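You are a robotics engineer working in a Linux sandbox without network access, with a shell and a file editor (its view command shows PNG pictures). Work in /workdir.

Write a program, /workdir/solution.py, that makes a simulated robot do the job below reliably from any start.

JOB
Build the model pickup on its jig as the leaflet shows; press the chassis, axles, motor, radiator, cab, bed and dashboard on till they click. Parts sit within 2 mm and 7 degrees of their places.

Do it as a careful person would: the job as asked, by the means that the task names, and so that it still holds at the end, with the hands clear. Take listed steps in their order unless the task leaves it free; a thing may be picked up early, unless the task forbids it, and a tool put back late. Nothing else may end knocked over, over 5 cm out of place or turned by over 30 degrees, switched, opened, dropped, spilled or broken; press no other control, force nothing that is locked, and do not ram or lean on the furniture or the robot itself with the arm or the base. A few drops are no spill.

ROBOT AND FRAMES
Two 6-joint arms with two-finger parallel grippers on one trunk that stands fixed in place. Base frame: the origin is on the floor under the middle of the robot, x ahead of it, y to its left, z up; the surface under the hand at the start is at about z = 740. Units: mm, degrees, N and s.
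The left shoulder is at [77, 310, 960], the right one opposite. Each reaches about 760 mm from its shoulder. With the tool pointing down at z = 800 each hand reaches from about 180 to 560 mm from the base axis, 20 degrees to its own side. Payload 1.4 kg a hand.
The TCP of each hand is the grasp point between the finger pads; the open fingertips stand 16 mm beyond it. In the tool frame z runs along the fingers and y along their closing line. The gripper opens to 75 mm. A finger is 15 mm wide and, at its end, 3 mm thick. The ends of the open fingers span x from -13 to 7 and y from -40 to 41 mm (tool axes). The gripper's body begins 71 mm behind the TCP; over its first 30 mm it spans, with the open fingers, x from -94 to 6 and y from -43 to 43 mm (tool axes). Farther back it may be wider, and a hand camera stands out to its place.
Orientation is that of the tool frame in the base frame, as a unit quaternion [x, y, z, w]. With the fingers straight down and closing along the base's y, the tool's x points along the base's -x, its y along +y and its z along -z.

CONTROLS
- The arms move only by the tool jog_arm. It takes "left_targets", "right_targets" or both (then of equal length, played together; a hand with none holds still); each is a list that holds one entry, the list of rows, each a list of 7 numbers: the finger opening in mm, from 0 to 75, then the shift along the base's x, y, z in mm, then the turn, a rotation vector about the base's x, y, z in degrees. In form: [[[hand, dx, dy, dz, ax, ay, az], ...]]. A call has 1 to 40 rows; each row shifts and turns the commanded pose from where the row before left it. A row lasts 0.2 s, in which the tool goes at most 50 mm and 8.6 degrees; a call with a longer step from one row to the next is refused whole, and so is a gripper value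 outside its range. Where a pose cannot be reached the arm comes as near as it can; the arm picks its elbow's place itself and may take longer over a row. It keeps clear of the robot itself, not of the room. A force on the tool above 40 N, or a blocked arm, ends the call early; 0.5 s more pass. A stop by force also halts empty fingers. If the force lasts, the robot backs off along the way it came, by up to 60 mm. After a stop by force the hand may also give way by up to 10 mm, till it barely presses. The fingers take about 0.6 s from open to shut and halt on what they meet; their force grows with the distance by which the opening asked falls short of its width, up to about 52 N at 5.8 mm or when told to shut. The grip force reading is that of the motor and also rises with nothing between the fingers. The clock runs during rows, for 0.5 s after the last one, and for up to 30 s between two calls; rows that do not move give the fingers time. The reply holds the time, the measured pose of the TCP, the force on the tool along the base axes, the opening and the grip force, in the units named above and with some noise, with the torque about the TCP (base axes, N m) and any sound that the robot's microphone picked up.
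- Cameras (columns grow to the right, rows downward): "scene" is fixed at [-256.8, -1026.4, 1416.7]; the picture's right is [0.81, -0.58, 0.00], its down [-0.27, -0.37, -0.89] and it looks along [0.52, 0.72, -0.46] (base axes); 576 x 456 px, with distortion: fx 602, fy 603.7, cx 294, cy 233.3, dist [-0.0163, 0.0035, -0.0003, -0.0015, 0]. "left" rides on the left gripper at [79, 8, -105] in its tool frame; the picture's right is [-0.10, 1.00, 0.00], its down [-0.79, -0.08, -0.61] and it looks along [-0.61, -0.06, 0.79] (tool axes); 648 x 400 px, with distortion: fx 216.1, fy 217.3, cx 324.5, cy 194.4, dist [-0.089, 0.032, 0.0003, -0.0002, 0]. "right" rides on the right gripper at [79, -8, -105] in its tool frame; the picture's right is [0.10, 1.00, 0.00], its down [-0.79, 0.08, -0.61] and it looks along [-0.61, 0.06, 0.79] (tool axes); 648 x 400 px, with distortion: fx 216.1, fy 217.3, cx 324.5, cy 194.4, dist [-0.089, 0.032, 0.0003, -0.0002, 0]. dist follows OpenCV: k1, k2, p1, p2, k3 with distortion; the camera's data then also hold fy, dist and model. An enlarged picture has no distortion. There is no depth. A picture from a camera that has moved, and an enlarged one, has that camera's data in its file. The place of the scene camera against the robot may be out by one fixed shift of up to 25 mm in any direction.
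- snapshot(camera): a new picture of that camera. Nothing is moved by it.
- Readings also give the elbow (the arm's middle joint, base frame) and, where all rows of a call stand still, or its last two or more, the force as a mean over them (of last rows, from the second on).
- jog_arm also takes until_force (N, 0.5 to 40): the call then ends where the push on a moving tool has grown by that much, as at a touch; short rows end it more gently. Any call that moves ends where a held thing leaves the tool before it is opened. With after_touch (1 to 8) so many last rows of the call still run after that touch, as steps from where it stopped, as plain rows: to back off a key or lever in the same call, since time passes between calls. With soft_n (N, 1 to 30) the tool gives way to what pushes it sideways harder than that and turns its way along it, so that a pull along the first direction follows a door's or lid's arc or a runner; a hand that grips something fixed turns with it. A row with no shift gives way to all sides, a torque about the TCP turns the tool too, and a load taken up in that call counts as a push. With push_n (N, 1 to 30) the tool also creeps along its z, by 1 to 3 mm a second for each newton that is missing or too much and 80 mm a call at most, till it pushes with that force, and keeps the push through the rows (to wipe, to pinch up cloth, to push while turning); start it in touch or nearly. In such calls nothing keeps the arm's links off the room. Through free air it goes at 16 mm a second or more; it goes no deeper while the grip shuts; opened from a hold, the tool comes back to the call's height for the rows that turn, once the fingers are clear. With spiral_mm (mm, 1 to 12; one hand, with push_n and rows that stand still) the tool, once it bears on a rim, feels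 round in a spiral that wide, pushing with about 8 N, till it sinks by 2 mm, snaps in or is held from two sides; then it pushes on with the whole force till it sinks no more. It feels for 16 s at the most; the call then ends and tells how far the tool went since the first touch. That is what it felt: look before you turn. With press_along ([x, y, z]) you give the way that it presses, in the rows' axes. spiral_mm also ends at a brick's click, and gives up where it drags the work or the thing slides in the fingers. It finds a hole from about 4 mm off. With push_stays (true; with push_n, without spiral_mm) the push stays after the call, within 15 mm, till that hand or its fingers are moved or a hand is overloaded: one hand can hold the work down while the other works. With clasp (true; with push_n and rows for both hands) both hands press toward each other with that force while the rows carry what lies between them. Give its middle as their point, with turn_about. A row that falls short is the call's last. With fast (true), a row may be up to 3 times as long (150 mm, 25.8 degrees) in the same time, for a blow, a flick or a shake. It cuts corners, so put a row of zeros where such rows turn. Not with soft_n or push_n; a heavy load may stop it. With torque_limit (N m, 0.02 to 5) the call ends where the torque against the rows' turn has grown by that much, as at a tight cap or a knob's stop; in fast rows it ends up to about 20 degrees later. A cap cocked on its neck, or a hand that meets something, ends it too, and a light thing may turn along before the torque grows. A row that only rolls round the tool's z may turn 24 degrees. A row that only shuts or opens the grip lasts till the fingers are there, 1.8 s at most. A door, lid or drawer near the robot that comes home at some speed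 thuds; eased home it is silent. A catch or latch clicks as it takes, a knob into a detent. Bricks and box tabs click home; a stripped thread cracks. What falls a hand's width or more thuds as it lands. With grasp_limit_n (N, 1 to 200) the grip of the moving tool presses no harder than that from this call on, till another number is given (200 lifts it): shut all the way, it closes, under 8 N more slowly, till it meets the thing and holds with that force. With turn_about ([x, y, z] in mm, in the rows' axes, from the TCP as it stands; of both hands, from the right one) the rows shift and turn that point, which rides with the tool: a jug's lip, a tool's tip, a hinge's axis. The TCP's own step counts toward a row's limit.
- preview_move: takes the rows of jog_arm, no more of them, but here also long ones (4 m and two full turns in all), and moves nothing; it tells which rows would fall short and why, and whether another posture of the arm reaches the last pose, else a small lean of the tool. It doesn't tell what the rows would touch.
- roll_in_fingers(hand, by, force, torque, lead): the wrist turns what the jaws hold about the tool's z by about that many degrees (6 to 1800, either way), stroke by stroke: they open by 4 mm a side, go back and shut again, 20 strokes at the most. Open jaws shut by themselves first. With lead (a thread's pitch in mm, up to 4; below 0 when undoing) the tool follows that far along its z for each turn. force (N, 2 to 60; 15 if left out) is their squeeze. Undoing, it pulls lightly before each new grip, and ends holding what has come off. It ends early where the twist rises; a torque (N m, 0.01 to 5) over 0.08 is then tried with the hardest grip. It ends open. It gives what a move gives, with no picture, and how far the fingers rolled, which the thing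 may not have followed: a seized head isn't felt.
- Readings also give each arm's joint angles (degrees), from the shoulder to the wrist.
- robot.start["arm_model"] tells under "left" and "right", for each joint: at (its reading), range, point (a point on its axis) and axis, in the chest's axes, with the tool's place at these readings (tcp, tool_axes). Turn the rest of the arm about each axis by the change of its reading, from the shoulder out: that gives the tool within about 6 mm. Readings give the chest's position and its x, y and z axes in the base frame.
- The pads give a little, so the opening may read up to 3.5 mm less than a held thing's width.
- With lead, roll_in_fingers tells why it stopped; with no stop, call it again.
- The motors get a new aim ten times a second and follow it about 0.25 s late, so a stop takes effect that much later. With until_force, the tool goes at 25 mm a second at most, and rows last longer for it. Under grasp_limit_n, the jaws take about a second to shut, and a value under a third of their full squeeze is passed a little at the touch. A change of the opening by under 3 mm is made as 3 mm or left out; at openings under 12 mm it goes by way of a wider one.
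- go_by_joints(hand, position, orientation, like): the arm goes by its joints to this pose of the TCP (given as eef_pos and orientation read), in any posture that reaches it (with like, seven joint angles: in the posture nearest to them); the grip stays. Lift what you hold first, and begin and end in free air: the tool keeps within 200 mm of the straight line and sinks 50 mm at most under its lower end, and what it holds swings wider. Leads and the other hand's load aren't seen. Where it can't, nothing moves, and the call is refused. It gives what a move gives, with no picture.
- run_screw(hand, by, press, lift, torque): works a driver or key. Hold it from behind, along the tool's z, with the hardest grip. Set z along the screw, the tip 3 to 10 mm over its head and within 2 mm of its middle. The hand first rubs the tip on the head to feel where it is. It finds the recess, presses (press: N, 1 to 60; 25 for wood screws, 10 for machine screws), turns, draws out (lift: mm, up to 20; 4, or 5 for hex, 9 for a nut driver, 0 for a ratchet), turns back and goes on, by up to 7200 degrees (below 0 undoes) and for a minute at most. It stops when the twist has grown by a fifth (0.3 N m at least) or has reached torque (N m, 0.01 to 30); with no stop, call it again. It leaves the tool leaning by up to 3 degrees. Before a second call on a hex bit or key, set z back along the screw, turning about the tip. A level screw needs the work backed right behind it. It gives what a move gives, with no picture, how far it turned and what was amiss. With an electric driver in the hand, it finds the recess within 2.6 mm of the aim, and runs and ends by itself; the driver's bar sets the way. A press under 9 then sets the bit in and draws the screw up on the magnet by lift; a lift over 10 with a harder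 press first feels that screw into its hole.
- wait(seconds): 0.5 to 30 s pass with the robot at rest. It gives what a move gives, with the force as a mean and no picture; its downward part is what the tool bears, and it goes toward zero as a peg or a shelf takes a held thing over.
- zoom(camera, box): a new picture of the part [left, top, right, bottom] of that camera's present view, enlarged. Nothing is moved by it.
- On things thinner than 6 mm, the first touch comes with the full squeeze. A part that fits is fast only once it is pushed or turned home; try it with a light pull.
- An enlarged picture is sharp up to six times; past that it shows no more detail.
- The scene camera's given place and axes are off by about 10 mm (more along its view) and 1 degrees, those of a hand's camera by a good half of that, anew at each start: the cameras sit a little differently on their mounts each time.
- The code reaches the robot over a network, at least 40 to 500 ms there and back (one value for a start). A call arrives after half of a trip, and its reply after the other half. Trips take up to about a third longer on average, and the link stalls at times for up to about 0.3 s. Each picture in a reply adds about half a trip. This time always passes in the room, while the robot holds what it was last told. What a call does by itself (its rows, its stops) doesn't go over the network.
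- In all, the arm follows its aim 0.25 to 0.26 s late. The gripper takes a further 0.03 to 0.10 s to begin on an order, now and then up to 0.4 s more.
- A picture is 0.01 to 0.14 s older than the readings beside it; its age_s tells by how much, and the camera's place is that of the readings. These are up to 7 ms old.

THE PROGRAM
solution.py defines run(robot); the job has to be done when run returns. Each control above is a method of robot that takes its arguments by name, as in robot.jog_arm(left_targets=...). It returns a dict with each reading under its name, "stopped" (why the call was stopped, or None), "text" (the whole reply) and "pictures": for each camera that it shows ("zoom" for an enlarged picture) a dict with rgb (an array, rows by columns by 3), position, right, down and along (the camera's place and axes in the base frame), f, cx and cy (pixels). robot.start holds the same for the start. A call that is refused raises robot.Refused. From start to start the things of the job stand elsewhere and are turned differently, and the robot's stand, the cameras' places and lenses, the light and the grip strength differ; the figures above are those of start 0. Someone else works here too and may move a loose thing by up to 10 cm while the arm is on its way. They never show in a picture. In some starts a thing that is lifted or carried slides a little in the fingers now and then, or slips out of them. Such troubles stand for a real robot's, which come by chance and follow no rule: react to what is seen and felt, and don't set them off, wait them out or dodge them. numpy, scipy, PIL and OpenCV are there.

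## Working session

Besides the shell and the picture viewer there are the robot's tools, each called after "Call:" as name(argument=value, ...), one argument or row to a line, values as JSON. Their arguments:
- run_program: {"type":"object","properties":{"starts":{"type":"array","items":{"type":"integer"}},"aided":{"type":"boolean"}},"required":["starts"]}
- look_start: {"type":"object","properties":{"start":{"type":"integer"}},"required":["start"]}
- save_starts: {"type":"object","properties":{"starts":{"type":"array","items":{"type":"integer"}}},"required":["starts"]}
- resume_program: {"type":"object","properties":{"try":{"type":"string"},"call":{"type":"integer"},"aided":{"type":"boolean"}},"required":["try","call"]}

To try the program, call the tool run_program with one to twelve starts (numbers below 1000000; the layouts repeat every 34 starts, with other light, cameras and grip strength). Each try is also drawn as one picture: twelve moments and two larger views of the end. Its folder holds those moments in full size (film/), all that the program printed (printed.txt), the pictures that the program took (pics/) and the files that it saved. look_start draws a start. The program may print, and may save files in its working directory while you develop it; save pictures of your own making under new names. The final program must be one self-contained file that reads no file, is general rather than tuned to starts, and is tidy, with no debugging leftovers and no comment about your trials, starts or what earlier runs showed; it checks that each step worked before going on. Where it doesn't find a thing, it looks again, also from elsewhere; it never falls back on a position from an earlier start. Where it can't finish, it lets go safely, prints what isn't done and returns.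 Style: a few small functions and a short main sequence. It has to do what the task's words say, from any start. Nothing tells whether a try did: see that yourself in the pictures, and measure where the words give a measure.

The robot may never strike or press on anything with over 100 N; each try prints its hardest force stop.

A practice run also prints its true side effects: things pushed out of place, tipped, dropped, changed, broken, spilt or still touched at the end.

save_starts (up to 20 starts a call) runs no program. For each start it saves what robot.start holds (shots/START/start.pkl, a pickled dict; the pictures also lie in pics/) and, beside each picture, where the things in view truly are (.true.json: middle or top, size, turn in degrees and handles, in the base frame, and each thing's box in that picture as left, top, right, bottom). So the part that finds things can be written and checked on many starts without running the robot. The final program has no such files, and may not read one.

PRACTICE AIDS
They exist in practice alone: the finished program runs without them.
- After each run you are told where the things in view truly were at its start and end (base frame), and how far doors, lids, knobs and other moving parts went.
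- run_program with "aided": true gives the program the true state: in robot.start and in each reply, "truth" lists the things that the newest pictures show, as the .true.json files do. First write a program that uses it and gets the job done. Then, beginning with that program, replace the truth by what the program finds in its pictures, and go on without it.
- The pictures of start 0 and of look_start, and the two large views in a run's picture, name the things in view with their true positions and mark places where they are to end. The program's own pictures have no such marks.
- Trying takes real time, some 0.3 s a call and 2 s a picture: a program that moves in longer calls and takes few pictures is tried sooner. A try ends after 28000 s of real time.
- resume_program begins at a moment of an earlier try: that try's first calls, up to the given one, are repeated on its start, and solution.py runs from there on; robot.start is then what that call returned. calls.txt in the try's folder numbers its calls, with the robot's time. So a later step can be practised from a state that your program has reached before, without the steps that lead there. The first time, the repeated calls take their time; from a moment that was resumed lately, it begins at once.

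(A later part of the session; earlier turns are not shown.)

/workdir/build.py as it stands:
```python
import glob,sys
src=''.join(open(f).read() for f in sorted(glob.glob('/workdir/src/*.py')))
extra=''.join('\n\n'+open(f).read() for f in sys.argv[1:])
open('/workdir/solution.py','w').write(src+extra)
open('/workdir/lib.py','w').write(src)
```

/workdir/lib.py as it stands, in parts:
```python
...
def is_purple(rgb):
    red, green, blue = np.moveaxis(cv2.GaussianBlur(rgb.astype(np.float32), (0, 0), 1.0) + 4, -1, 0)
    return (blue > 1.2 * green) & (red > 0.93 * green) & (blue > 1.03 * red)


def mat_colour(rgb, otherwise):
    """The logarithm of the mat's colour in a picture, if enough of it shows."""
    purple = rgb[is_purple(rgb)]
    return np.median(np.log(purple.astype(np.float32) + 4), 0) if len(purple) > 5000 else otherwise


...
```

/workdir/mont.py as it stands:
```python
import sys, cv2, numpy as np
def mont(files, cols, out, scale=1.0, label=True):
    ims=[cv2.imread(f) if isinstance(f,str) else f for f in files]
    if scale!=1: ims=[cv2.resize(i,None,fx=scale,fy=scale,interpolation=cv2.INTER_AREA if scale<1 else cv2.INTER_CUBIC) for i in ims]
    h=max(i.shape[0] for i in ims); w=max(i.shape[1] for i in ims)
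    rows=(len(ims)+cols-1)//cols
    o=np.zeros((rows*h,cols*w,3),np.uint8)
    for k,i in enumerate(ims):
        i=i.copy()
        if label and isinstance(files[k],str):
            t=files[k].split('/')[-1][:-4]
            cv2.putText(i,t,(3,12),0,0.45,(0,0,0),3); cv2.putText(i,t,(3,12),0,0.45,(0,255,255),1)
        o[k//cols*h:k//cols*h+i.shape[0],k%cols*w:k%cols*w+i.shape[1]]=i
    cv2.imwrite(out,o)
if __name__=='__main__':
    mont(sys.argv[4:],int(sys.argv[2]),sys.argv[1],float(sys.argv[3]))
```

Call:
run_program(
  starts=[34,38,41,42,49,52,40,44,48,51],
)

```text
start 34: the program did not end by itself; ended at 165 s after 137 calls; force stops 0; side effects: none; picture: runs/038_start34/film.png
truly, at the start (base frame, mm): chrome truck bumper middle [252.0, 267.0, 754.0], turned 123.0 degrees; whitewall wheel middle [384.0, 211.0, 773.0], turned -90.0 degrees; whitewall wheel middle [430.0, 211.0, 773.0], turned -90.0 degrees; chrome truck bumper middle [351.0, 57.0, 754.0], turned -95.0 degrees; whitewall wheel middle [476.0, 211.0, 773.0], turned -90.0 degrees; whitewall wheel middle [522.0, 211.0, 773.0], turned -90.0 degrees; tan bucket seat middle [250.0, -171.0, 763.0], turned 83.0 degrees; tan bucket seat middle [225.0, -242.0, 761.0], turned 5.0 degrees; chrome windshield middle [392.0, -349.0, 761.0], turned -52.0 degrees; chrome roll bar middle [419.0, -437.0, 769.0], turned 158.0 degrees; white fuel tank middle [340.0, -468.0, 756.0], turned 118.0 degrees; black chassis middle [323.0, -90.0, 754.0], turned -90.0 degrees; gray axle middle [438.0, 101.0, 751.0], turned 175.0 degrees; gray axle middle [615.0, 180.0, 751.0], turned -95.0 degrees; yellow truck motor middle [272.0, 164.0, 765.0], turned -49.0 degrees; chrome radiator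 shell middle [248.0, -68.0, 753.0], turned -121.0 degrees
truly, at the end (base frame, mm): chrome truck bumper middle [252.0, 267.0, 754.0], turned 123.0 degrees; whitewall wheel middle [384.0, 211.0, 773.0], turned -90.0 degrees; whitewall wheel middle [430.0, 211.0, 773.0], turned -90.0 degrees; chrome truck bumper middle [351.0, 57.0, 754.0], turned -95.0 degrees; whitewall wheel middle [476.0, 211.0, 773.0], turned -90.0 degrees; whitewall wheel middle [522.0, 211.0, 773.0], turned -90.0 degrees; tan bucket seat middle [250.0, -171.0, 763.0], turned 83.0 degrees; tan bucket seat middle [225.0, -242.0, 761.0], turned 5.0 degrees; chrome windshield middle [392.0, -349.0, 761.0], turned -52.0 degrees; chrome roll bar middle [419.0, -437.0, 769.0], turned 158.0 degrees; white fuel tank middle [340.0, -468.0, 756.0], turned 118.0 degrees; black chassis middle [323.0, -90.0, 754.0], turned -90.0 degrees; gray axle middle [438.0, 101.0, 751.0], turned 175.0 degrees; gray axle middle [615.0, 180.0, 751.0], turned -95.0 degrees; yellow truck motor middle [272.0, 164.0, 765.0], turned -49.0 degrees; chrome radiator shell middle [248.0, -68.0, 753.0], turned -121.0 degrees

start 38: the program ran to its end; ended at 242 s after 168 calls; force stops 0; side effects: none; picture: runs/038_start38/film.png
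truly, at the start (base frame, mm): chrome truck bumper middle [263.0, 122.0, 748.0], turned 1.0 degrees; whitewall wheel middle [434.0, 211.0, 773.0], turned -90.0 degrees; whitewall wheel middle [480.0, 211.0, 773.0], turned -90.0 degrees; chrome truck bumper middle [433.0, 60.0, 754.0], turned -11.0 degrees; whitewall wheel middle [526.0, 211.0, 773.0], turned -90.0 degrees; whitewall wheel middle [572.0, 211.0, 773.0], turned -90.0 degrees; tan bucket seat middle [291.0, -62.0, 763.0], turned -129.0 degrees; tan bucket seat middle [357.0, -246.0, 763.0], turned 84.0 degrees; chrome windshield middle [453.0, -278.0, 761.0], turned -161.0 degrees; chrome roll bar middle [471.0, -470.0, 763.0], turned -127.0 degrees; white fuel tank middle [337.0, -463.0, 754.0], turned -79.0 degrees; black chassis middle [373.0, -90.0, 754.0], turned -90.0 degrees; gray axle middle [543.0, 85.0, 751.0], turned -90.0 degrees; gray axle middle [321.0, 57.0, 751.0], turned -88.0 degrees; yellow truck motor middle [451.0, 143.0, 765.0], turned -23.0 degrees; chrome radiator shell middle [365.0, 94.0, 753.0], turned -71.0 degrees
truly, at the end (base frame, mm): chrome truck bumper middle [263.0, 122.0, 748.0], turned 1.0 degrees; whitewall wheel middle [434.0, 211.0, 773.0], turned -90.0 degrees; whitewall wheel middle [480.0, 211.0, 773.0], turned -90.0 degrees; chrome truck bumper middle [433.0, 60.0, 754.0], turned -11.0 degrees; whitewall wheel middle [526.0, 211.0, 773.0], turned -90.0 degrees; whitewall wheel middle [572.0, 211.0, 773.0], turned -90.0 degrees; tan bucket seat middle [291.0, -62.0, 763.0], turned -129.0 degrees; tan bucket seat middle [357.0, -246.0, 763.0], turned 84.0 degrees; chrome windshield middle [453.0, -278.0, 761.0], turned -161.0 degrees; chrome roll bar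 middle [471.0, -470.0, 763.0], turned -127.0 degrees; white fuel tank middle [337.0, -463.0, 754.0], turned -79.0 degrees; black chassis middle [373.0, -90.0, 754.0], turned -90.0 degrees; gray axle middle [543.0, 85.0, 751.0], turned -90.0 degrees; gray axle middle [321.0, 57.0, 751.0], turned -88.0 degrees; yellow truck motor middle [451.0, 143.0, 765.0], turned -23.0 degrees; chrome radiator shell middle [365.0, 94.0, 753.0], turned -71.0 degrees
The pickup is not built: dev stop.

start 41: the program ran to its end; ended at 270 s after 205 calls; force stops 0; side effects: none; picture: runs/038_start41/film.png
truly, at the start (base frame, mm): chrome truck bumper middle [325.0, 237.0, 751.0], turned 12.0 degrees; whitewall wheel middle [484.0, 261.0, 773.0], turned -90.0 degrees; whitewall wheel middle [530.0, 261.0, 773.0], turned -90.0 degrees; chrome truck bumper middle [350.0, 35.0, 754.0], turned 164.0 degrees; whitewall wheel middle [576.0, 261.0, 773.0], turned -90.0 degrees; whitewall wheel middle [622.0, 261.0, 773.0], turned -90.0 degrees; tan bucket seat middle [494.0, 1.0, 763.0], turned 91.0 degrees; tan bucket seat middle [589.0, -226.0, 763.0], turned -50.0 degrees; chrome windshield middle [309.0, -181.0, 743.0], turned -11.0 degrees; chrome roll bar middle [465.0, -343.0, 769.0], turned 151.0 degrees; white fuel tank middle [341.0, -362.0, 760.0], turned -34.0 degrees; black chassis middle [423.0, -40.0, 754.0], turned -90.0 degrees; gray axle middle [556.0, 121.0, 751.0], turned 85.0 degrees; gray axle middle [593.0, 199.0, 751.0], turned 105.0 degrees; yellow truck motor middle [478.0, 197.0, 765.0], turned 89.0 degrees; chrome radiator shell middle [434.0, 128.0, 753.0], turned -92.0 degrees
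truly, at the end (base frame, mm): chrome truck bumper middle [325.0, 237.0, 751.0], turned 12.0 degrees; whitewall wheel middle [484.0, 261.0, 773.0], turned -90.0 degrees; whitewall wheel middle [530.0, 261.0, 773.0], turned -90.0 degrees; chrome truck bumper middle [350.0, 35.0, 754.0], turned 164.0 degrees; whitewall wheel middle [576.0, 261.0, 773.0], turned -90.0 degrees; whitewall wheel middle [622.0, 261.0, 773.0], turned -90.0 degrees; tan bucket seat middle [494.0, 1.0, 763.0], turned 91.0 degrees; tan bucket seat middle [589.0, -226.0, 763.0], turned -50.0 degrees; chrome windshield middle [309.0, -181.0, 743.0], turned -11.0 degrees; chrome roll bar middle [465.0, -343.0, 769.0], turned 151.0 degrees; white fuel tank middle [341.0, -362.0, 760.0], turned -34.0 degrees; black chassis middle [423.0, -40.0, 754.0], turned -90.0 degrees; gray axle middle [556.0, 121.0, 751.0], turned 85.0 degrees; gray axle middle [593.0, 199.0, 751.0], turned 105.0 degrees; yellow truck motor middle [478.0, 197.0, 765.0], turned 89.0 degrees; chrome radiator shell middle [434.0, 128.0, 753.0], turned -92.0 degrees
The pickup is not built: the arm has no free way.

start 42: the program ran to its end; ended at 234 s after 178 calls; force stops 0; side effects: none; picture: runs/038_start42/film.png
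truly, at the start (base frame, mm): chrome truck bumper middle [349.0, 362.0, 754.0], turned -130.0 degrees; whitewall wheel middle [434.0, 311.0, 773.0], turned -90.0 degrees; whitewall wheel middle [480.0, 311.0, 773.0], turned -90.0 degrees; chrome truck bumper middle [436.0, 112.0, 754.0], turned 12.0 degrees; whitewall wheel middle [526.0, 311.0, 773.0], turned -90.0 degrees; whitewall wheel middle [572.0, 311.0, 773.0], turned -90.0 degrees; tan bucket seat middle [260.0, -51.0, 752.0], turned -161.0 degrees; tan bucket seat middle [586.0, -34.0, 763.0], turned 53.0 degrees; chrome windshield middle [307.0, -238.0, 761.0], turned 57.0 degrees; chrome roll bar middle [630.0, -293.0, 769.0], turned 148.0 degrees; white fuel tank middle [513.0, -330.0, 760.0], turned -137.0 degrees; black chassis middle [373.0, 10.0, 754.0], turned -90.0 degrees; gray axle middle [582.0, 108.0, 751.0], turned 176.0 degrees; gray axle middle [516.0, 208.0, 751.0], turned 59.0 degrees; yellow truck motor middle [397.0, 213.0, 765.0], turned -157.0 degrees; chrome radiator shell middle [317.0, 181.0, 753.0], turned 119.0 degrees
truly, at the end (base frame, mm): chrome truck bumper middle [349.0, 362.0, 754.0], turned -130.0 degrees; whitewall wheel middle [434.0, 311.0, 773.0], turned -90.0 degrees; whitewall wheel middle [480.0, 311.0, 773.0], turned -90.0 degrees; chrome truck bumper middle [436.0, 112.0, 754.0], turned 12.0 degrees; whitewall wheel middle [526.0, 311.0, 773.0], turned -90.0 degrees; whitewall wheel middle [572.0, 311.0, 773.0], turned -90.0 degrees; tan bucket seat middle [260.0, -51.0, 752.0], turned -161.0 degrees; tan bucket seat middle [586.0, -34.0, 763.0], turned 53.0 degrees; chrome windshield middle [307.0, -238.0, 761.0], turned 57.0 degrees; chrome roll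 bar middle [630.0, -293.0, 769.0], turned 148.0 degrees; white fuel tank middle [513.0, -330.0, 760.0], turned -137.0 degrees; black chassis middle [373.0, 10.0, 754.0], turned -90.0 degrees; gray axle middle [582.0, 108.0, 751.0], turned 176.0 degrees; gray axle middle [516.0, 208.0, 751.0], turned 59.0 degrees; yellow truck motor middle [397.0, 213.0, 765.0], turned -157.0 degrees; chrome radiator shell middle [317.0, 181.0, 753.0], turned 119.0 degrees
The pickup is not built: dev stop.

start 49: the program ran to its end; ended at 212 s after 165 calls; force stops 0; side effects: none; picture: runs/038_start49/film.png
truly, at the start (base frame, mm): chrome truck bumper middle [477.0, 388.0, 752.0], turned -37.0 degrees; whitewall wheel middle [334.0, 311.0, 773.0], turned -90.0 degrees; whitewall wheel middle [380.0, 311.0, 773.0], turned -90.0 degrees; chrome truck bumper middle [202.0, 145.0, 754.0], turned -97.0 degrees; whitewall wheel middle [426.0, 311.0, 773.0], turned -90.0 degrees; whitewall wheel middle [472.0, 311.0, 773.0], turned -90.0 degrees; tan bucket seat middle [466.0, 89.0, 763.0], turned 98.0 degrees; tan bucket seat middle [252.0, -187.0, 763.0], turned 48.0 degrees; chrome windshield middle [195.0, -73.0, 761.0], turned 84.0 degrees; chrome roll bar middle [212.0, -310.0, 769.0], turned -77.0 degrees; white fuel tank middle [531.0, -300.0, 760.0], turned -105.0 degrees; black chassis middle [273.0, 10.0, 754.0], turned -90.0 degrees; gray axle middle [430.0, 182.0, 751.0], turned 95.0 degrees; gray axle middle [443.0, 237.0, 751.0], turned -90.0 degrees; yellow truck motor middle [560.0, 270.0, 765.0], turned -71.0 degrees; chrome radiator shell middle [206.0, 252.0, 753.0], turned -56.0 degrees
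truly, at the end (base frame, mm): chrome truck bumper middle [477.0, 388.0, 752.0], turned -37.0 degrees; whitewall wheel middle [334.0, 311.0, 773.0], turned -90.0 degrees; whitewall wheel middle [380.0, 311.0, 773.0], turned -90.0 degrees; chrome truck bumper middle [202.0, 145.0, 754.0], turned -97.0 degrees; whitewall wheel middle [426.0, 311.0, 773.0], turned -90.0 degrees; whitewall wheel middle [472.0, 311.0, 773.0], turned -90.0 degrees; tan bucket seat middle [466.0, 89.0, 763.0], turned 98.0 degrees; tan bucket seat middle [252.0, -187.0, 763.0], turned 48.0 degrees; chrome windshield middle [195.0, -73.0, 761.0], turned 84.0 degrees; chrome roll bar middle [212.0, -310.0, 769.0], turned -77.0 degrees; white fuel tank middle [531.0, -300.0, 760.0], turned -105.0 degrees; black chassis middle [273.0, 10.0, 754.0], turned -90.0 degrees; gray axle middle [430.0, 182.0, 751.0], turned 95.0 degrees; gray axle middle [443.0, 237.0, 751.0], turned -90.0 degrees; yellow truck motor middle [560.0, 270.0, 765.0], turned -71.0 degrees; chrome radiator shell middle [206.0, 252.0, 753.0], turned -56.0 degrees
The pickup is not built: dev stop.

start 52: the program did not end by itself; ended at 198 s after 158 calls; force stops 0; side effects: none; picture: runs/038_start52/film.png
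truly, at the start (base frame, mm): chrome truck bumper middle [421.0, 224.0, 753.0], turned 105.0 degrees; whitewall wheel middle [434.0, 161.0, 773.0], turned -90.0 degrees; whitewall wheel middle [480.0, 161.0, 773.0], turned -90.0 degrees; chrome truck bumper middle [337.0, 88.0, 754.0], turned -157.0 degrees; whitewall wheel middle [526.0, 161.0, 773.0], turned -90.0 degrees; whitewall wheel middle [572.0, 161.0, 773.0], turned -90.0 degrees; tan bucket seat middle [296.0, -337.0, 763.0], turned 126.0 degrees; tan bucket seat middle [304.0, -293.0, 763.0], turned 76.0 degrees; chrome windshield middle [440.0, -319.0, 761.0], turned 52.0 degrees; chrome roll bar middle [345.0, -467.0, 769.0], turned -43.0 degrees; white fuel tank middle [405.0, -494.0, 760.0], turned -119.0 degrees; black chassis middle [373.0, -140.0, 754.0], turned -90.0 degrees; gray axle middle [438.0, 37.0, 751.0], turned 47.0 degrees; gray axle middle [522.0, 66.0, 751.0], turned -14.0 degrees; yellow truck motor middle [292.0, -97.0, 765.0], turned 41.0 degrees; chrome radiator shell middle [356.0, 17.0, 753.0], turned -108.0 degrees
truly, at the end (base frame, mm): chrome truck bumper middle [421.0, 224.0, 753.0], turned 105.0 degrees; whitewall wheel middle [434.0, 161.0, 773.0], turned -90.0 degrees; whitewall wheel middle [480.0, 161.0, 773.0], turned -90.0 degrees; chrome truck bumper middle [337.0, 88.0, 754.0], turned -157.0 degrees; whitewall wheel middle [526.0, 161.0, 773.0], turned -90.0 degrees; whitewall wheel middle [572.0, 161.0, 773.0], turned -90.0 degrees; tan bucket seat middle [296.0, -337.0, 763.0], turned 126.0 degrees; tan bucket seat middle [304.0, -293.0, 763.0], turned 76.0 degrees; chrome windshield middle [440.0, -319.0, 761.0], turned 52.0 degrees; chrome roll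 bar middle [345.0, -467.0, 769.0], turned -43.0 degrees; white fuel tank middle [405.0, -494.0, 760.0], turned -119.0 degrees; black chassis middle [373.0, -140.0, 754.0], turned -90.0 degrees; gray axle middle [438.0, 37.0, 751.0], turned 47.0 degrees; gray axle middle [522.0, 66.0, 751.0], turned -14.0 degrees; yellow truck motor middle [292.0, -97.0, 765.0], turned 41.0 degrees; chrome radiator shell middle [356.0, 17.0, 753.0], turned -108.0 degrees

start 40: the program ran to its end; ended at 209 s after 179 calls; force stops 0; side effects: none; picture: runs/038_start40/film.png
truly, at the start (base frame, mm): chrome truck bumper middle [252.0, 392.0, 754.0], turned -173.0 degrees; whitewall wheel middle [384.0, 361.0, 773.0], turned -90.0 degrees; whitewall wheel middle [430.0, 361.0, 773.0], turned -90.0 degrees; chrome truck bumper middle [296.0, 330.0, 754.0], turned -90.0 degrees; whitewall wheel middle [476.0, 361.0, 773.0], turned -90.0 degrees; whitewall wheel middle [522.0, 361.0, 773.0], turned -90.0 degrees; tan bucket seat middle [375.0, 173.0, 763.0], turned -102.0 degrees; tan bucket seat middle [545.0, 126.0, 763.0], turned 114.0 degrees; chrome windshield middle [383.0, 70.0, 761.0], turned -30.0 degrees; chrome roll bar middle [453.0, -245.0, 769.0], turned 17.0 degrees; white fuel tank middle [598.0, -222.0, 760.0], turned -17.0 degrees; black chassis middle [323.0, 60.0, 754.0], turned -90.0 degrees; gray axle middle [505.0, 222.0, 751.0], turned -134.0 degrees; gray axle middle [393.0, 244.0, 751.0], turned -41.0 degrees; yellow truck motor middle [264.0, 173.0, 765.0], turned -86.0 degrees; chrome radiator shell middle [228.0, 79.0, 751.0], turned -162.0 degrees
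truly, at the end (base frame, mm): chrome truck bumper middle [252.0, 392.0, 754.0], turned -173.0 degrees; whitewall wheel middle [384.0, 361.0, 773.0], turned -90.0 degrees; whitewall wheel middle [430.0, 361.0, 773.0], turned -90.0 degrees; chrome truck bumper middle [296.0, 330.0, 754.0], turned -90.0 degrees; whitewall wheel middle [476.0, 361.0, 773.0], turned -90.0 degrees; whitewall wheel middle [522.0, 361.0, 773.0], turned -90.0 degrees; tan bucket seat middle [375.0, 173.0, 763.0], turned -102.0 degrees; tan bucket seat middle [545.0, 126.0, 763.0], turned 114.0 degrees; chrome windshield middle [383.0, 70.0, 761.0], turned -30.0 degrees; chrome roll bar middle [453.0, -245.0, 769.0], turned 17.0 degrees; white fuel tank middle [598.0, -222.0, 760.0], turned -17.0 degrees; black chassis middle [323.0, 60.0, 754.0], turned -90.0 degrees; gray axle middle [505.0, 222.0, 751.0], turned -134.0 degrees; gray axle middle [393.0, 244.0, 751.0], turned -41.0 degrees; yellow truck motor middle [264.0, 173.0, 765.0], turned -86.0 degrees; chrome radiator shell middle [228.0, 79.0, 751.0], turned -162.0 degrees
The pickup is not built: dev stop.

start 44: the program ran to its end; ended at 219 s after 155 calls; force stops 0; side effects: none; picture: runs/038_start44/film.png
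truly, at the start (base frame, mm): chrome truck bumper middle [374.0, 292.0, 752.0], turned 21.0 degrees; whitewall wheel middle [384.0, 211.0, 773.0], turned -90.0 degrees; whitewall wheel middle [430.0, 211.0, 773.0], turned -90.0 degrees; chrome truck bumper middle [272.0, 168.0, 754.0], turned -145.0 degrees; whitewall wheel middle [476.0, 211.0, 773.0], turned -90.0 degrees; whitewall wheel middle [522.0, 211.0, 773.0], turned -90.0 degrees; tan bucket seat middle [377.0, -57.0, 763.0], turned -83.0 degrees; tan bucket seat middle [374.0, -205.0, 763.0], turned -155.0 degrees; chrome windshield middle [277.0, -349.0, 761.0], turned 172.0 degrees; chrome roll bar middle [243.0, -379.0, 769.0], turned 169.0 degrees; white fuel tank middle [353.0, -418.0, 760.0], turned 40.0 degrees; black chassis middle [282.0, -40.0, 754.0], turned -90.0 degrees; gray axle middle [363.0, 140.0, 751.0], turned -74.0 degrees; gray axle middle [502.0, 94.0, 751.0], turned -141.0 degrees; yellow truck motor middle [394.0, 54.0, 765.0], turned 60.0 degrees; chrome radiator shell middle [542.0, -131.0, 753.0], turned -15.0 degrees
truly, at the end (base frame, mm): chrome truck bumper middle [374.0, 292.0, 752.0], turned 21.0 degrees; whitewall wheel middle [384.0, 211.0, 773.0], turned -90.0 degrees; whitewall wheel middle [430.0, 211.0, 773.0], turned -90.0 degrees; chrome truck bumper middle [272.0, 168.0, 754.0], turned -145.0 degrees; whitewall wheel middle [476.0, 211.0, 773.0], turned -90.0 degrees; whitewall wheel middle [522.0, 211.0, 773.0], turned -90.0 degrees; tan bucket seat middle [377.0, -57.0, 763.0], turned -83.0 degrees; tan bucket seat middle [374.0, -205.0, 763.0], turned -155.0 degrees; chrome windshield middle [277.0, -349.0, 761.0], turned 172.0 degrees; chrome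 roll bar middle [243.0, -379.0, 769.0], turned 169.0 degrees; white fuel tank middle [353.0, -418.0, 760.0], turned 40.0 degrees; black chassis middle [282.0, -40.0, 754.0], turned -90.0 degrees; gray axle middle [363.0, 140.0, 751.0], turned -74.0 degrees; gray axle middle [502.0, 94.0, 751.0], turned -141.0 degrees; yellow truck motor middle [394.0, 54.0, 765.0], turned 60.0 degrees; chrome radiator shell middle [542.0, -131.0, 753.0], turned -15.0 degrees
The pickup is not built: dev stop.

start 48: the program ran to its end; ended at 235 s after 164 calls; force stops 0; side effects: none; picture: runs/038_start48/film.png
truly, at the start (base frame, mm): chrome truck bumper middle [388.0, 418.0, 754.0], turned -84.0 degrees; whitewall wheel middle [334.0, 361.0, 773.0], turned -90.0 degrees; whitewall wheel middle [380.0, 361.0, 773.0], turned -90.0 degrees; chrome truck bumper middle [197.0, 312.0, 754.0], turned 27.0 degrees; whitewall wheel middle [426.0, 361.0, 773.0], turned -90.0 degrees; whitewall wheel middle [472.0, 361.0, 773.0], turned -90.0 degrees; tan bucket seat middle [212.0, -57.0, 763.0], turned -67.0 degrees; tan bucket seat middle [337.0, 124.0, 763.0], turned -32.0 degrees; chrome windshield middle [405.0, -156.0, 761.0], turned 14.0 degrees; chrome roll bar middle [291.0, -239.0, 769.0], turned -36.0 degrees; white fuel tank middle [352.0, -229.0, 760.0], turned -141.0 degrees; black chassis middle [273.0, 60.0, 754.0], turned -90.0 degrees; gray axle middle [495.0, 122.0, 751.0], turned 0.0 degrees; gray axle middle [443.0, 287.0, 751.0], turned -90.0 degrees; yellow truck motor middle [333.0, 255.0, 765.0], turned -90.0 degrees; chrome radiator shell middle [221.0, 235.0, 753.0], turned 35.0 degrees
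truly, at the end (base frame, mm): chrome truck bumper middle [388.0, 418.0, 754.0], turned -84.0 degrees; whitewall wheel middle [334.0, 361.0, 773.0], turned -90.0 degrees; whitewall wheel middle [380.0, 361.0, 773.0], turned -90.0 degrees; chrome truck bumper middle [197.0, 312.0, 754.0], turned 27.0 degrees; whitewall wheel middle [426.0, 361.0, 773.0], turned -90.0 degrees; whitewall wheel middle [472.0, 361.0, 773.0], turned -90.0 degrees; tan bucket seat middle [212.0, -57.0, 763.0], turned -67.0 degrees; tan bucket seat middle [337.0, 124.0, 763.0], turned -32.0 degrees; chrome windshield middle [405.0, -156.0, 761.0], turned 14.0 degrees; chrome roll bar middle [291.0, -239.0, 769.0], turned -36.0 degrees; white fuel tank middle [352.0, -229.0, 760.0], turned -141.0 degrees; black chassis middle [273.0, 60.0, 754.0], turned -90.0 degrees; gray axle middle [495.0, 122.0, 751.0], turned 0.0 degrees; gray axle middle [443.0, 287.0, 751.0], turned -90.0 degrees; yellow truck motor middle [333.0, 255.0, 765.0], turned -90.0 degrees; chrome radiator shell middle [221.0, 235.0, 753.0], turned 35.0 degrees
The pickup is not built: dev stop.

start 51: the program ran to its end; ended at 138 s after 95 calls; force stops 0; side effects: none; picture: runs/038_start51/film.png
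truly, at the start (base frame, mm): chrome truck bumper middle [313.0, 318.0, 754.0], turned 99.0 degrees; whitewall wheel middle [334.0, 261.0, 773.0], turned -90.0 degrees; whitewall wheel middle [380.0, 261.0, 773.0], turned -90.0 degrees; chrome truck bumper middle [335.0, 142.0, 754.0], turned 4.0 degrees; whitewall wheel middle [426.0, 261.0, 773.0], turned -90.0 degrees; whitewall wheel middle [472.0, 261.0, 773.0], turned -90.0 degrees; tan bucket seat middle [343.0, -200.0, 763.0], turned 54.0 degrees; tan bucket seat middle [330.0, -291.0, 763.0], turned 133.0 degrees; chrome windshield middle [487.0, -306.0, 761.0], turned -73.0 degrees; chrome roll bar middle [420.0, -311.0, 769.0], turned 62.0 degrees; white fuel tank middle [202.0, -316.0, 760.0], turned -163.0 degrees; black chassis middle [273.0, -40.0, 754.0], turned -90.0 degrees; gray axle middle [486.0, -12.0, 751.0], turned 164.0 degrees; gray axle middle [443.0, 187.0, 751.0], turned -90.0 degrees; yellow truck motor middle [445.0, 128.0, 765.0], turned -122.0 degrees; chrome radiator shell middle [375.0, 106.0, 753.0], turned -147.0 degrees
truly, at the end (base frame, mm): chrome truck bumper middle [313.0, 318.0, 754.0], turned 99.0 degrees; whitewall wheel middle [334.0, 261.0, 773.0], turned -90.0 degrees; whitewall wheel middle [380.0, 261.0, 773.0], turned -90.0 degrees; chrome truck bumper middle [335.0, 142.0, 754.0], turned 4.0 degrees; whitewall wheel middle [426.0, 261.0, 773.0], turned -90.0 degrees; whitewall wheel middle [472.0, 261.0, 773.0], turned -90.0 degrees; tan bucket seat middle [343.0, -200.0, 763.0], turned 54.0 degrees; tan bucket seat middle [330.0, -291.0, 763.0], turned 133.0 degrees; chrome windshield middle [487.0, -306.0, 761.0], turned -73.0 degrees; chrome roll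 bar middle [420.0, -311.0, 769.0], turned 62.0 degrees; white fuel tank middle [202.0, -316.0, 760.0], turned -163.0 degrees; black chassis middle [273.0, -40.0, 754.0], turned -90.0 degrees; gray axle middle [486.0, -12.0, 751.0], turned 164.0 degrees; gray axle middle [443.0, 187.0, 751.0], turned -90.0 degrees; yellow truck motor middle [445.0, 128.0, 765.0], turned -122.0 degrees; chrome radiator shell middle [375.0, 106.0, 753.0], turned -147.0 degrees
The pickup is not built: the mat and the leaflet are not to be seen.
```

```bash
cd /workdir; for s in 34 38 41 42 49 52 40 44 48 51; do echo "== $s"; cut -c1-620 runs/038_start$s/log.txt | sed 's/; /;/g'; tail -3 runs/038_start$s/printed.txt | cut -c1-200; done; free -m
```

```text
== 34
== 38
  stock 1 take_stock 187s missing [] clutter 1959 jig q74 (215,0);rack q66 (216,299);chassis q71 (85,0);axle q79 (255,174);axle q79 (33,146);wheel q70 (284,300);wheel q71 (238,300);wheel q68 (191,301);wheel q70 (146,301);motor q70 (163,233);radiator q73 (78,184) up0.01;cab q66 (266,-235);seat q60 (3,27);seat q60 (69,-155);dashboard q66 (5,-98);windshield q68 (165,-187);bed q59 (89,-270);tank q53 (49,-372);roll bar q55 (182,-379);bumper q74 (144,150);bumper q66 (-24,212) up-0.02
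  inspect 1 jig True q0.69 [215.7   0.3  18.6] up1.00 [ 0.5  0.2 -0.4  0.1  0.   0.1] 4 views 19s 
jig [215.7   0.3   0. ] [ 0.  0. 90.]
END call 168 clock 241 real 237
The pickup is not built: dev stop.
== 41
  stock 1 take_stock 179s missing ['seat'] clutter 3698 rack q74 (214,300);chassis q72 (85,0);axle q65 (255,238);wheel q80 (146,300);wheel q72 (192,301);wheel q67 (283,301);wheel q66 (237,301);motor q65 (140,236);radiator q73 (95,167) up0.00;cab q67 (333,-265);seat q67 (156,41);dashboard q63 (119,-185);windshield q63 (-29,-141) up-0.29;bed q65 (225,-369);tank q63 (3,-321);roll bar q66 (127,-303);bumper q69 (12,74);bumper q84 (-12,277) up0.93;axle q47 (399,204)
END call 205 clock 269 real 251
The pickup is not built: the arm has no free way.
== 42
  stock 1 take_stock 198s missing [] clutter 10711 jig q77 (215,0);rack q63 (215,299);chassis q75 (85,0);axle q76 (294,98);axle q80 (228,197);wheel q72 (237,301);wheel q71 (192,301);wheel q67 (283,300);wheel q72 (146,301);motor q63 (109,203);radiator q74 (28,171) up0.02;cab q69 (173,-165);seat q66 (298,-44);dashboard q71 (55,-173);windshield q69 (19,-247);bed q69 (108,-279);tank q69 (225,-340);roll bar q68 (342,-303);bumper q79 (149,101);seat q51 (-25,-59) up-0.66;bumper q73 (61,352)
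  inspect 1 jig True q0.76 [215.3  -0.1  18.8] up1.00 [ 0.  -0.3 -0.   0.1  0.1 -0. ] 4 views 22s 
jig [215.3  -0.1   0. ] [-0.  0. 90.]
END call 178 clock 233 real 251
The pickup is not built: dev stop.
== 49
  stock 1 take_stock 184s missing [] clutter 3032 jig q77 (215,0);rack q68 (214,300);chassis q76 (85,0);axle q76 (242,172);axle q66 (255,227);wheel q67 (284,301);wheel q76 (146,300);wheel q65 (238,301);wheel q73 (192,300);motor q54 (372,260);radiator q74 (18,242) up-0.01;cab q73 (236,-165);seat q71 (63,-197);seat q71 (278,78);dashboard q72 (296,10);windshield q68 (7,-82);tank q64 (343,-309);roll bar q70 (23,-319);bed q50 (124,-383);bumper q75 (14,135);bumper q66 (289,378)
  inspect 1 jig True q0.80 [215.3   0.5  19. ] up1.00 [-0.   0.1 -0.2  0.1  0.2  0. ] 4 views 19s 
jig [215.3   0.5   0. ] [-0.  0. 90.]
END call 165 clock 211 real 231
The pickup is not built: dev stop.
== 52
  stock 1 take_stock 135s missing [] clutter 1983 jig q76 (215,0);rack q66 (215,299);chassis q77 (85,0);axle q75 (150,177);axle q75 (234,205);wheel q68 (237,300);wheel q67 (191,301);wheel q67 (283,301);wheel q67 (146,301);motor q60 (4,43);radiator q74 (69,156) up0.01;cab q75 (270,-199);seat q71 (16,-153);dashboard q74 (284,-115);windshield q72 (152,-178);bed q71 (183,-325);tank q71 (116,-353);roll bar q71 (56,-326);bumper q77 (49,227);seat q64 (7,-197);bumper q71 (133,364) up0.95
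== 40
  stock 1 take_stock 184s missing ['seat'] clutter 4145 jig q72 (215,0);rack q60 (216,300);chassis q71 (85,0);axle q75 (267,162);axle q72 (155,184);wheel q69 (283,301);wheel q63 (237,301);wheel q69 (191,301);wheel q72 (146,301);motor q59 (26,113);radiator q69 (-9,19) up0.09;cab q70 (270,-200);dashboard q74 (116,-200);windshield q73 (145,10);bed q71 (97,-311);tank q68 (360,-282);roll bar q69 (215,-304);bumper q69 (58,269);bumper q70 (14,332)
  inspect 1 jig True q0.73 [215.3   0.5  18.9] up1.00 [ 0.   0.4 -0.   0.1  0.   0.1] 4 views 23s 
jig [215.3   0.5   0. ] [-0.  0. 90.]
END call 179 clock 209 real 237
The pickup is not built: dev stop.
== 44
  stock 1 take_stock 170s missing [] clutter 10921 jig q75 (215,0);rack q64 (216,299);chassis q73 (44,50);axle q81 (125,229);axle q74 (264,184);wheel q72 (284,300);wheel q76 (238,300);wheel q75 (192,300);wheel q77 (146,300);motor q66 (156,143);radiator q77 (304,-40) up-0.00;cab q72 (211,-245);seat q69 (136,-115);seat q68 (139,33);dashboard q69 (12,-159);windshield q74 (39,-258);bed q67 (333,-315);tank q73 (114,-327);roll bar q74 (5,-288);bumper q73 (34,257);bumper q70 (135,382)
  inspect 1 jig True q0.75 [215.5   0.2  18.9] up1.00 [ 0.5  0.1 -0.1  0.1 -0.2 -0. ] 4 views 25s 
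jig [215.5   0.2   0. ] [ 0. -0. 90.]
END call 155 clock 218 real 219
The pickup is not built: dev stop.
== 48
  stock 1 take_stock 181s missing [] clutter 9488 jig q73 (215,0);rack q69 (215,300);chassis q76 (85,0);axle q77 (306,62);axle q75 (255,227);wheel q71 (282,301);wheel q73 (192,301);wheel q71 (238,301);wheel q74 (146,301);motor q62 (145,195);radiator q64 (33,175) up-0.00;cab q69 (150,-190);seat q73 (25,-116);seat q69 (149,63);dashboard q69 (30,-201);windshield q73 (217,-216);bed q68 (317,-307);tank q72 (164,-288);roll bar q73 (103,-298);bumper q79 (9,252);bumper q73 (199,357)
  inspect 1 jig True q0.75 [215.3  -0.1  18.7] up1.00 [ 0.2 -0.3 -0.7  0.1 -0.  -0.1] 4 views 22s 
jig [215.3  -0.1   0. ] [-0.  0. 90.]
END call 164 clock 235 real 233
The pickup is not built: dev stop.
== 51
END call 95 clock 138 real 82
The pickup is not built: the mat and the leaflet are not to be seen.
               total        used        free      shared  buff/cache   available
Mem:            3984         362        3237          13         613        3621
Swap:              0           0           0cut: runs/038_start34/log.txt: No such file or directory
```

```bash
cd /workdir; dmesg 2>/dev/null | tail -3; cat /sys/fs/cgroup/memory.events 2>/dev/null; cat src/02_views.py; ls runs/038_start51/pics | head -8; df -h /workdir | tail -1; du -sh runs
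```

```text
# ---------------------------------------------------------------- pictures and the mat's grid

MAT_DEPTH, MAT_HALF_WIDTH, MAT_THICKNESS, MAT_HEIGHT, GRID, TABLE_RIM = 540, 360, 6, 746, 20, 28


class View:
    """A picture with its lens and the camera's pose in the world."""

    def __init__(self, picture, camera):
        self.rgb, self.camera = picture["rgb"], camera
        self.focal = np.array([picture["f"], picture.get("fy", picture["f"])])
        self.centre = np.array([picture["cx"], picture["cy"]])
        self.dist = np.array(picture.get("dist", np.zeros(5)), float)
        self.size = np.array(self.rgb.shape[1::-1])
        self.sure, self.hand, self.mat = False, [], None

    @property
    def lens(self):
        return np.array([[self.focal[0], 0, self.centre[0]], [0, self.focal[1], self.centre[1]], [0, 0, 1]])

    def straightened(self):
        """The view without the lens's distortion, with a mask of what the hand leaves to be seen."""
        view = View({"rgb": cv2.undistort(self.rgb, self.lens, self.dist), "f": self.focal[0], "fy": self.focal[1],
                     "cx": self.centre[0], "cy": self.centre[1]}, self.camera)
        view.mat, view.shown = self.mat, np.ones(self.rgb.shape[:2], np.uint8)
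        for shape, frame in self.hand:
            for solid in shape.solids:
                corners = apply(frame, solid.corners)
                if (apply(inv(self.camera), corners)[:, 2] > 5).all():
                    cv2.fillConvexPoly(view.shown, cv2.convexHull(view.pixels(corners).astype(np.int32)), 0)
        return view

    def pixels(self, points):
        """Where world points lie in the picture."""
        local = (points - self.camera[:3, 3]) @ self.camera[:3, :3]
        flat = local[..., :2] / np.maximum(local[..., 2:], 1e-3)
        if self.dist.any():
            k1, k2, p1, p2, k3 = self.dist
            x, y = flat[..., 0], flat[..., 1]
            r = np.minimum(x * x + y * y, 6)
            flat = flat * (1 + r * (k1 + r * (k2 + r * k3)))[..., None] + np.stack(
                [2 * p1 * x * y + p2 * (r + 2 * x * x), p1 * (r + 2 * y * y) + 2 * p2 * x * y], -1)
        return flat * self.focal + self.centre

    def rays(self, pixels):
        """Directions of pixels in the camera's axes."""
        flat = cv2.undistortPointsIter(np.array(pixels, float).reshape(-1, 1, 2), self.lens, self.dist, None, None,
                                       (cv2.TERM_CRITERIA_COUNT, 12, 0))[:, 0]
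        return np.c_[flat, np.ones(len(flat))]

    def inside(self, pixels, border=1):
        return ((pixels >= border) & (pixels <= self.size - 1 - border)).all(-1)


def sample(image, pixels):
    """The image's values at pixels given as an array of rows by columns by 2."""
    return cv2.remap(image, pixels.astype(np.float32), None, cv2.INTER_LINEAR, borderMode=cv2.BORDER_REPLICATE)


def is_purple(rgb):
    red, green, blue = np.moveaxis(cv2.GaussianBlur(rgb.astype(np.float32), (0, 0), 1.0) + 4, -1, 0)
    return (blue > 1.2 * green) & (red > 0.93 * green) & (blue > 1.03 * red)


def mat_colour(rgb, otherwise):
    """The logarithm of the mat's colour in a picture, if enough of it shows."""
    purple = rgb[is_purple(rgb)]
    return np.median(np.log(purple.astype(np.float32) + 4), 0) if len(purple) > 5000 else otherwise


def grid_points(rgb):
    """Points on the thin bright lines of the mat, strongest first, and the lines' directions."""
    grey = np.log(cv2.GaussianBlur(rgb.astype(np.float32) @ np.float32([0.35, 0.5, 0.15]), (0, 0), 1.1) + 10)
    gx, gy = cv2.Sobel(grey, -1, 1, 0, ksize=1) / 2, cv2.Sobel(grey, -1, 0, 1, ksize=1) / 2
    xx, yy = cv2.Sobel(grey, -1, 2, 0, ksize=1), cv2.Sobel(grey, -1, 0, 2, ksize=1)
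    xy = cv2.Sobel(gx, -1, 0, 1, ksize=1) / 2
    ridge = np.maximum(np.hypot((xx - yy) / 2, xy) - (xx + yy) / 2, 0)
    on_mat = cv2.erode(is_purple(rgb).astype(np.uint8), np.ones((5, 5), np.uint8)) > 0
    y, x = np.nonzero(on_mat & (ridge > 0.004))
    angle = np.arctan2(*(cv2.GaussianBlur(-m * ridge, (0, 0), 1.5)[y, x] for m in (2 * xy, xx - yy))) / 2
    across = np.c_[np.cos(angle), np.sin(angle)]
    offset = across * ((gx[y, x] * across[:, 0] + gy[y, x] * across[:, 1]) / ridge[y, x])[:, None]
    keep = np.flatnonzero(abs(offset).max(1, initial=0) < 0.55)
    keep = keep[np.argsort(-ridge[y, x][keep])[:4000]]
    return (np.c_[x, y] + offset)[keep], across[keep, ::-1] * [-1, 1]


def on_mat_plane(camera, rays):
    ways = rays @ camera[:3, :3].T
    depth = -camera[2, 3] / np.minimum(ways[:, 2], -1e-3)
    return camera[:3, 3] + ways * depth[:, None], ways, depth


def lines_of_patch(points, axis, middle):
    """For a small patch of roughly placed grid points: the line of each, and whether it lies on it."""
    warps = np.outer(np.exp(1j * np.radians(np.arange(-8, 9, 2))), np.arange(0.86, 1.15, 0.035)).ravel()
    warped = ((points[:, :2] - middle[:2]) @ [1, 1j])[:, None] * warps
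    cells = np.zeros(len(points))
    for k, values in enumerate((warped.real, warped.imag)):
        values = values[axis == k] / GRID
        phases = np.exp(2j * np.pi * values).mean(0)
        best = abs(phases).argmax()
        cells[axis == k] = values[:, best] - np.angle(phases[best]) / (2 * np.pi) + np.round(middle[k] / GRID)
    return np.round(cells) * GRID, abs(cells - np.round(cells)) < 0.15


def grow_grid_fit(view, rays, axis, lines, used, doubt):
    """Fits the camera's pose to a patch of the grid, then to ever more of it."""
    camera, rows = view.camera, np.arange(len(rays))
    prior = 30 * np.diag(1 / np.r_[30, 30, doubt[0], [doubt[1]] * 3] ** 2)
    width, spread = 2.0, None
    for round_ in range(14):
        points, ways, depth = on_mat_plane(camera, rays)
        slope = np.eye(3)[axis]
        slope[:, 2] = -ways[rows, axis] / ways[:, 2]
        jacobian = np.c_[slope, np.radians(np.cross(points - camera[:3, 3], slope))]
        noise = 0.5 * depth / view.focal[0] * norm(slope, axis=1)
        if round_ > 1:
            lines = np.round(points[rows, axis] / GRID) * GRID
            unsure = 6 * np.sqrt(((jacobian @ spread) * jacobian).sum(1))
            used, width = unsure < 3, np.hypot(unsure, 1.5 * noise)
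        error = points[rows, axis] - lines
        weight = used / (noise * (1 + (error / width) ** 2)) ** 2
        spread = np.linalg.inv(jacobian.T @ (jacobian * weight[:, None]) + prior)
        camera = moved(camera, -spread @ (jacobian.T @ (weight * error) + prior @ step_to(view.camera, camera)))
    return np.mean(abs(error) < np.minimum(2 * noise + 0.3, 2)), camera, 9 * spread


def camera_from_grid(view, doubt):
    """The camera's pose (up to whole cells) and its covariance, or None if too little grid shows."""
    pixels, along = grid_points(view.rgb)
    if len(pixels) < 200:
        return None
    rays = view.rays(pixels)
    points, ways, depth = on_mat_plane(view.camera, rays)
    run = abs(on_mat_plane(view.camera, view.rays(pixels + along))[0] - points)[:, :2]
    keep = (run.min(1) < 0.4 * run.max(1)) & (depth < 600) & (unit(ways)[:, 2] < -0.3)
    rays, points, axis = rays[keep], points[keep], run[keep].argmin(1)
    if len(rays) < 150:
        return None
    near = norm(points - view.camera[:3, 3], axis=1) ** -3
    best = (0.0, None, None)
    for middle in points[np.random.default_rng(0).choice(len(points), 8, p=near / near.sum())]:
        patch = norm(points - middle, axis=1) < 50
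        if np.bincount(axis[patch], minlength=2).min() >= 30 and best[0] < 0.8:
            lines, used = np.zeros(len(rays)), patch.copy()
            lines[patch], used[patch] = lines_of_patch(points[patch], axis[patch], middle)
            best = max(best, grow_grid_fit(view, rays, axis, lines, used, doubt), key=lambda fit: fit[0])
    if best[0] < 0.6:
        return None
    camera = best[1]
    camera[:2, 3] -= np.round((camera[:2, 3] - view.camera[:2, 3]) / GRID) * GRID
    return camera, best[2]


def cells_off(view):
    """By how many mm (whole cells) the mat's outline lies off its place in this view, or None."""
    reach = 14
    xs = np.arange(-reach * GRID, MAT_DEPTH + reach * GRID, GRID) + GRID / 2
    ys = np.arange(-MAT_HALF_WIDTH - reach * GRID, MAT_HALF_WIDTH + reach * GRID, GRID) + GRID / 2
    pixels = view.pixels(np.stack(np.meshgrid(xs, ys, 0.0, indexing="ij"), -1)[:, :, 0])
    red, green, blue = np.moveaxis(sample(view.rgb, pixels).astype(float), -1, 0)
    purple = sample(is_purple(view.rgb).astype(np.float32), pixels) > 0.5
    wood = (red > 1.15 * blue) & (green > 1.05 * blue) & (red > 60)
    votes = (view.inside(pixels) * (1.0 * purple - wood)).astype(np.float32)
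    outline = np.ones((MAT_DEPTH // GRID, 2 * MAT_HALF_WIDTH // GRID), np.float32)
    score = cv2.matchTemplate(votes, outline, cv2.TM_CCORR)
    second, first = np.sort(score.ravel())[-2:]
    return (np.array(np.unravel_index(score.argmax(), score.shape)) - reach) * GRID if first - second > 2.5 else None
000_left.json
000_left.png
000_right.json
000_right.png
000_scene.json
000_scene.png
007_right.json
007_right.png
/dev/vda        252G  7.2G   75G   9% /
5.4G	runs
```

```bash
cd /workdir && ls runs/038_start51/pics/*.png | sed -n '4,7p;9,10p' | xargs python mont.py /tmp/m.jpg 3 0.7; python build.py; cat > /tmp/a.py <<'EOF'
import sys;sys.path[:0]=['/workdir','/workdir/dev']
from lib import *
from PIL import Image
import glob
for d in sorted(glob.glob('runs/038_start*')):
    out=[]
    for side in('right','left'):
        f=sorted(glob.glob(d+'/pics/*_%s.png'%side))[1];rgb=np.array(Image.open(f).convert('RGB'))
        out.append('%s %.2f'%(np.exp(mat_colour(rgb,np.zeros(3))).round(),is_purple(rgb).mean()))
    print(d,out)
EOF
python /tmp/a.py
```

```text
runs/038_start34 ['[106.  99. 142.] 0.20', '[122. 108. 163.] 0.18']
runs/038_start38 ['[111. 102. 154.] 0.16', '[111.  98. 162.] 0.15']
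runs/038_start40 ['[100.  98. 158.] 0.21', '[ 97.  84. 135.] 0.21']
runs/038_start41 ['[118. 108. 158.] 0.12', '[127. 112. 168.] 0.14']
runs/038_start42 ['[121. 105. 151.] 0.15', '[127. 112. 162.] 0.15']
runs/038_start44 ['[ 99.  84. 125.] 0.20', '[ 80.  64. 101.] 0.18']
runs/038_start48 ['[113. 103. 150.] 0.23', '[130. 120. 177.] 0.27']
runs/038_start49 ['[101.  95. 140.] 0.27', '[102.  93. 146.] 0.28']
runs/038_start51 ['[107.  87. 127.] 0.27', '[ 88.  79. 131.] 0.25']
runs/038_start52 ['[ 99.  91. 140.] 0.15', '[111. 102. 158.] 0.14']
```

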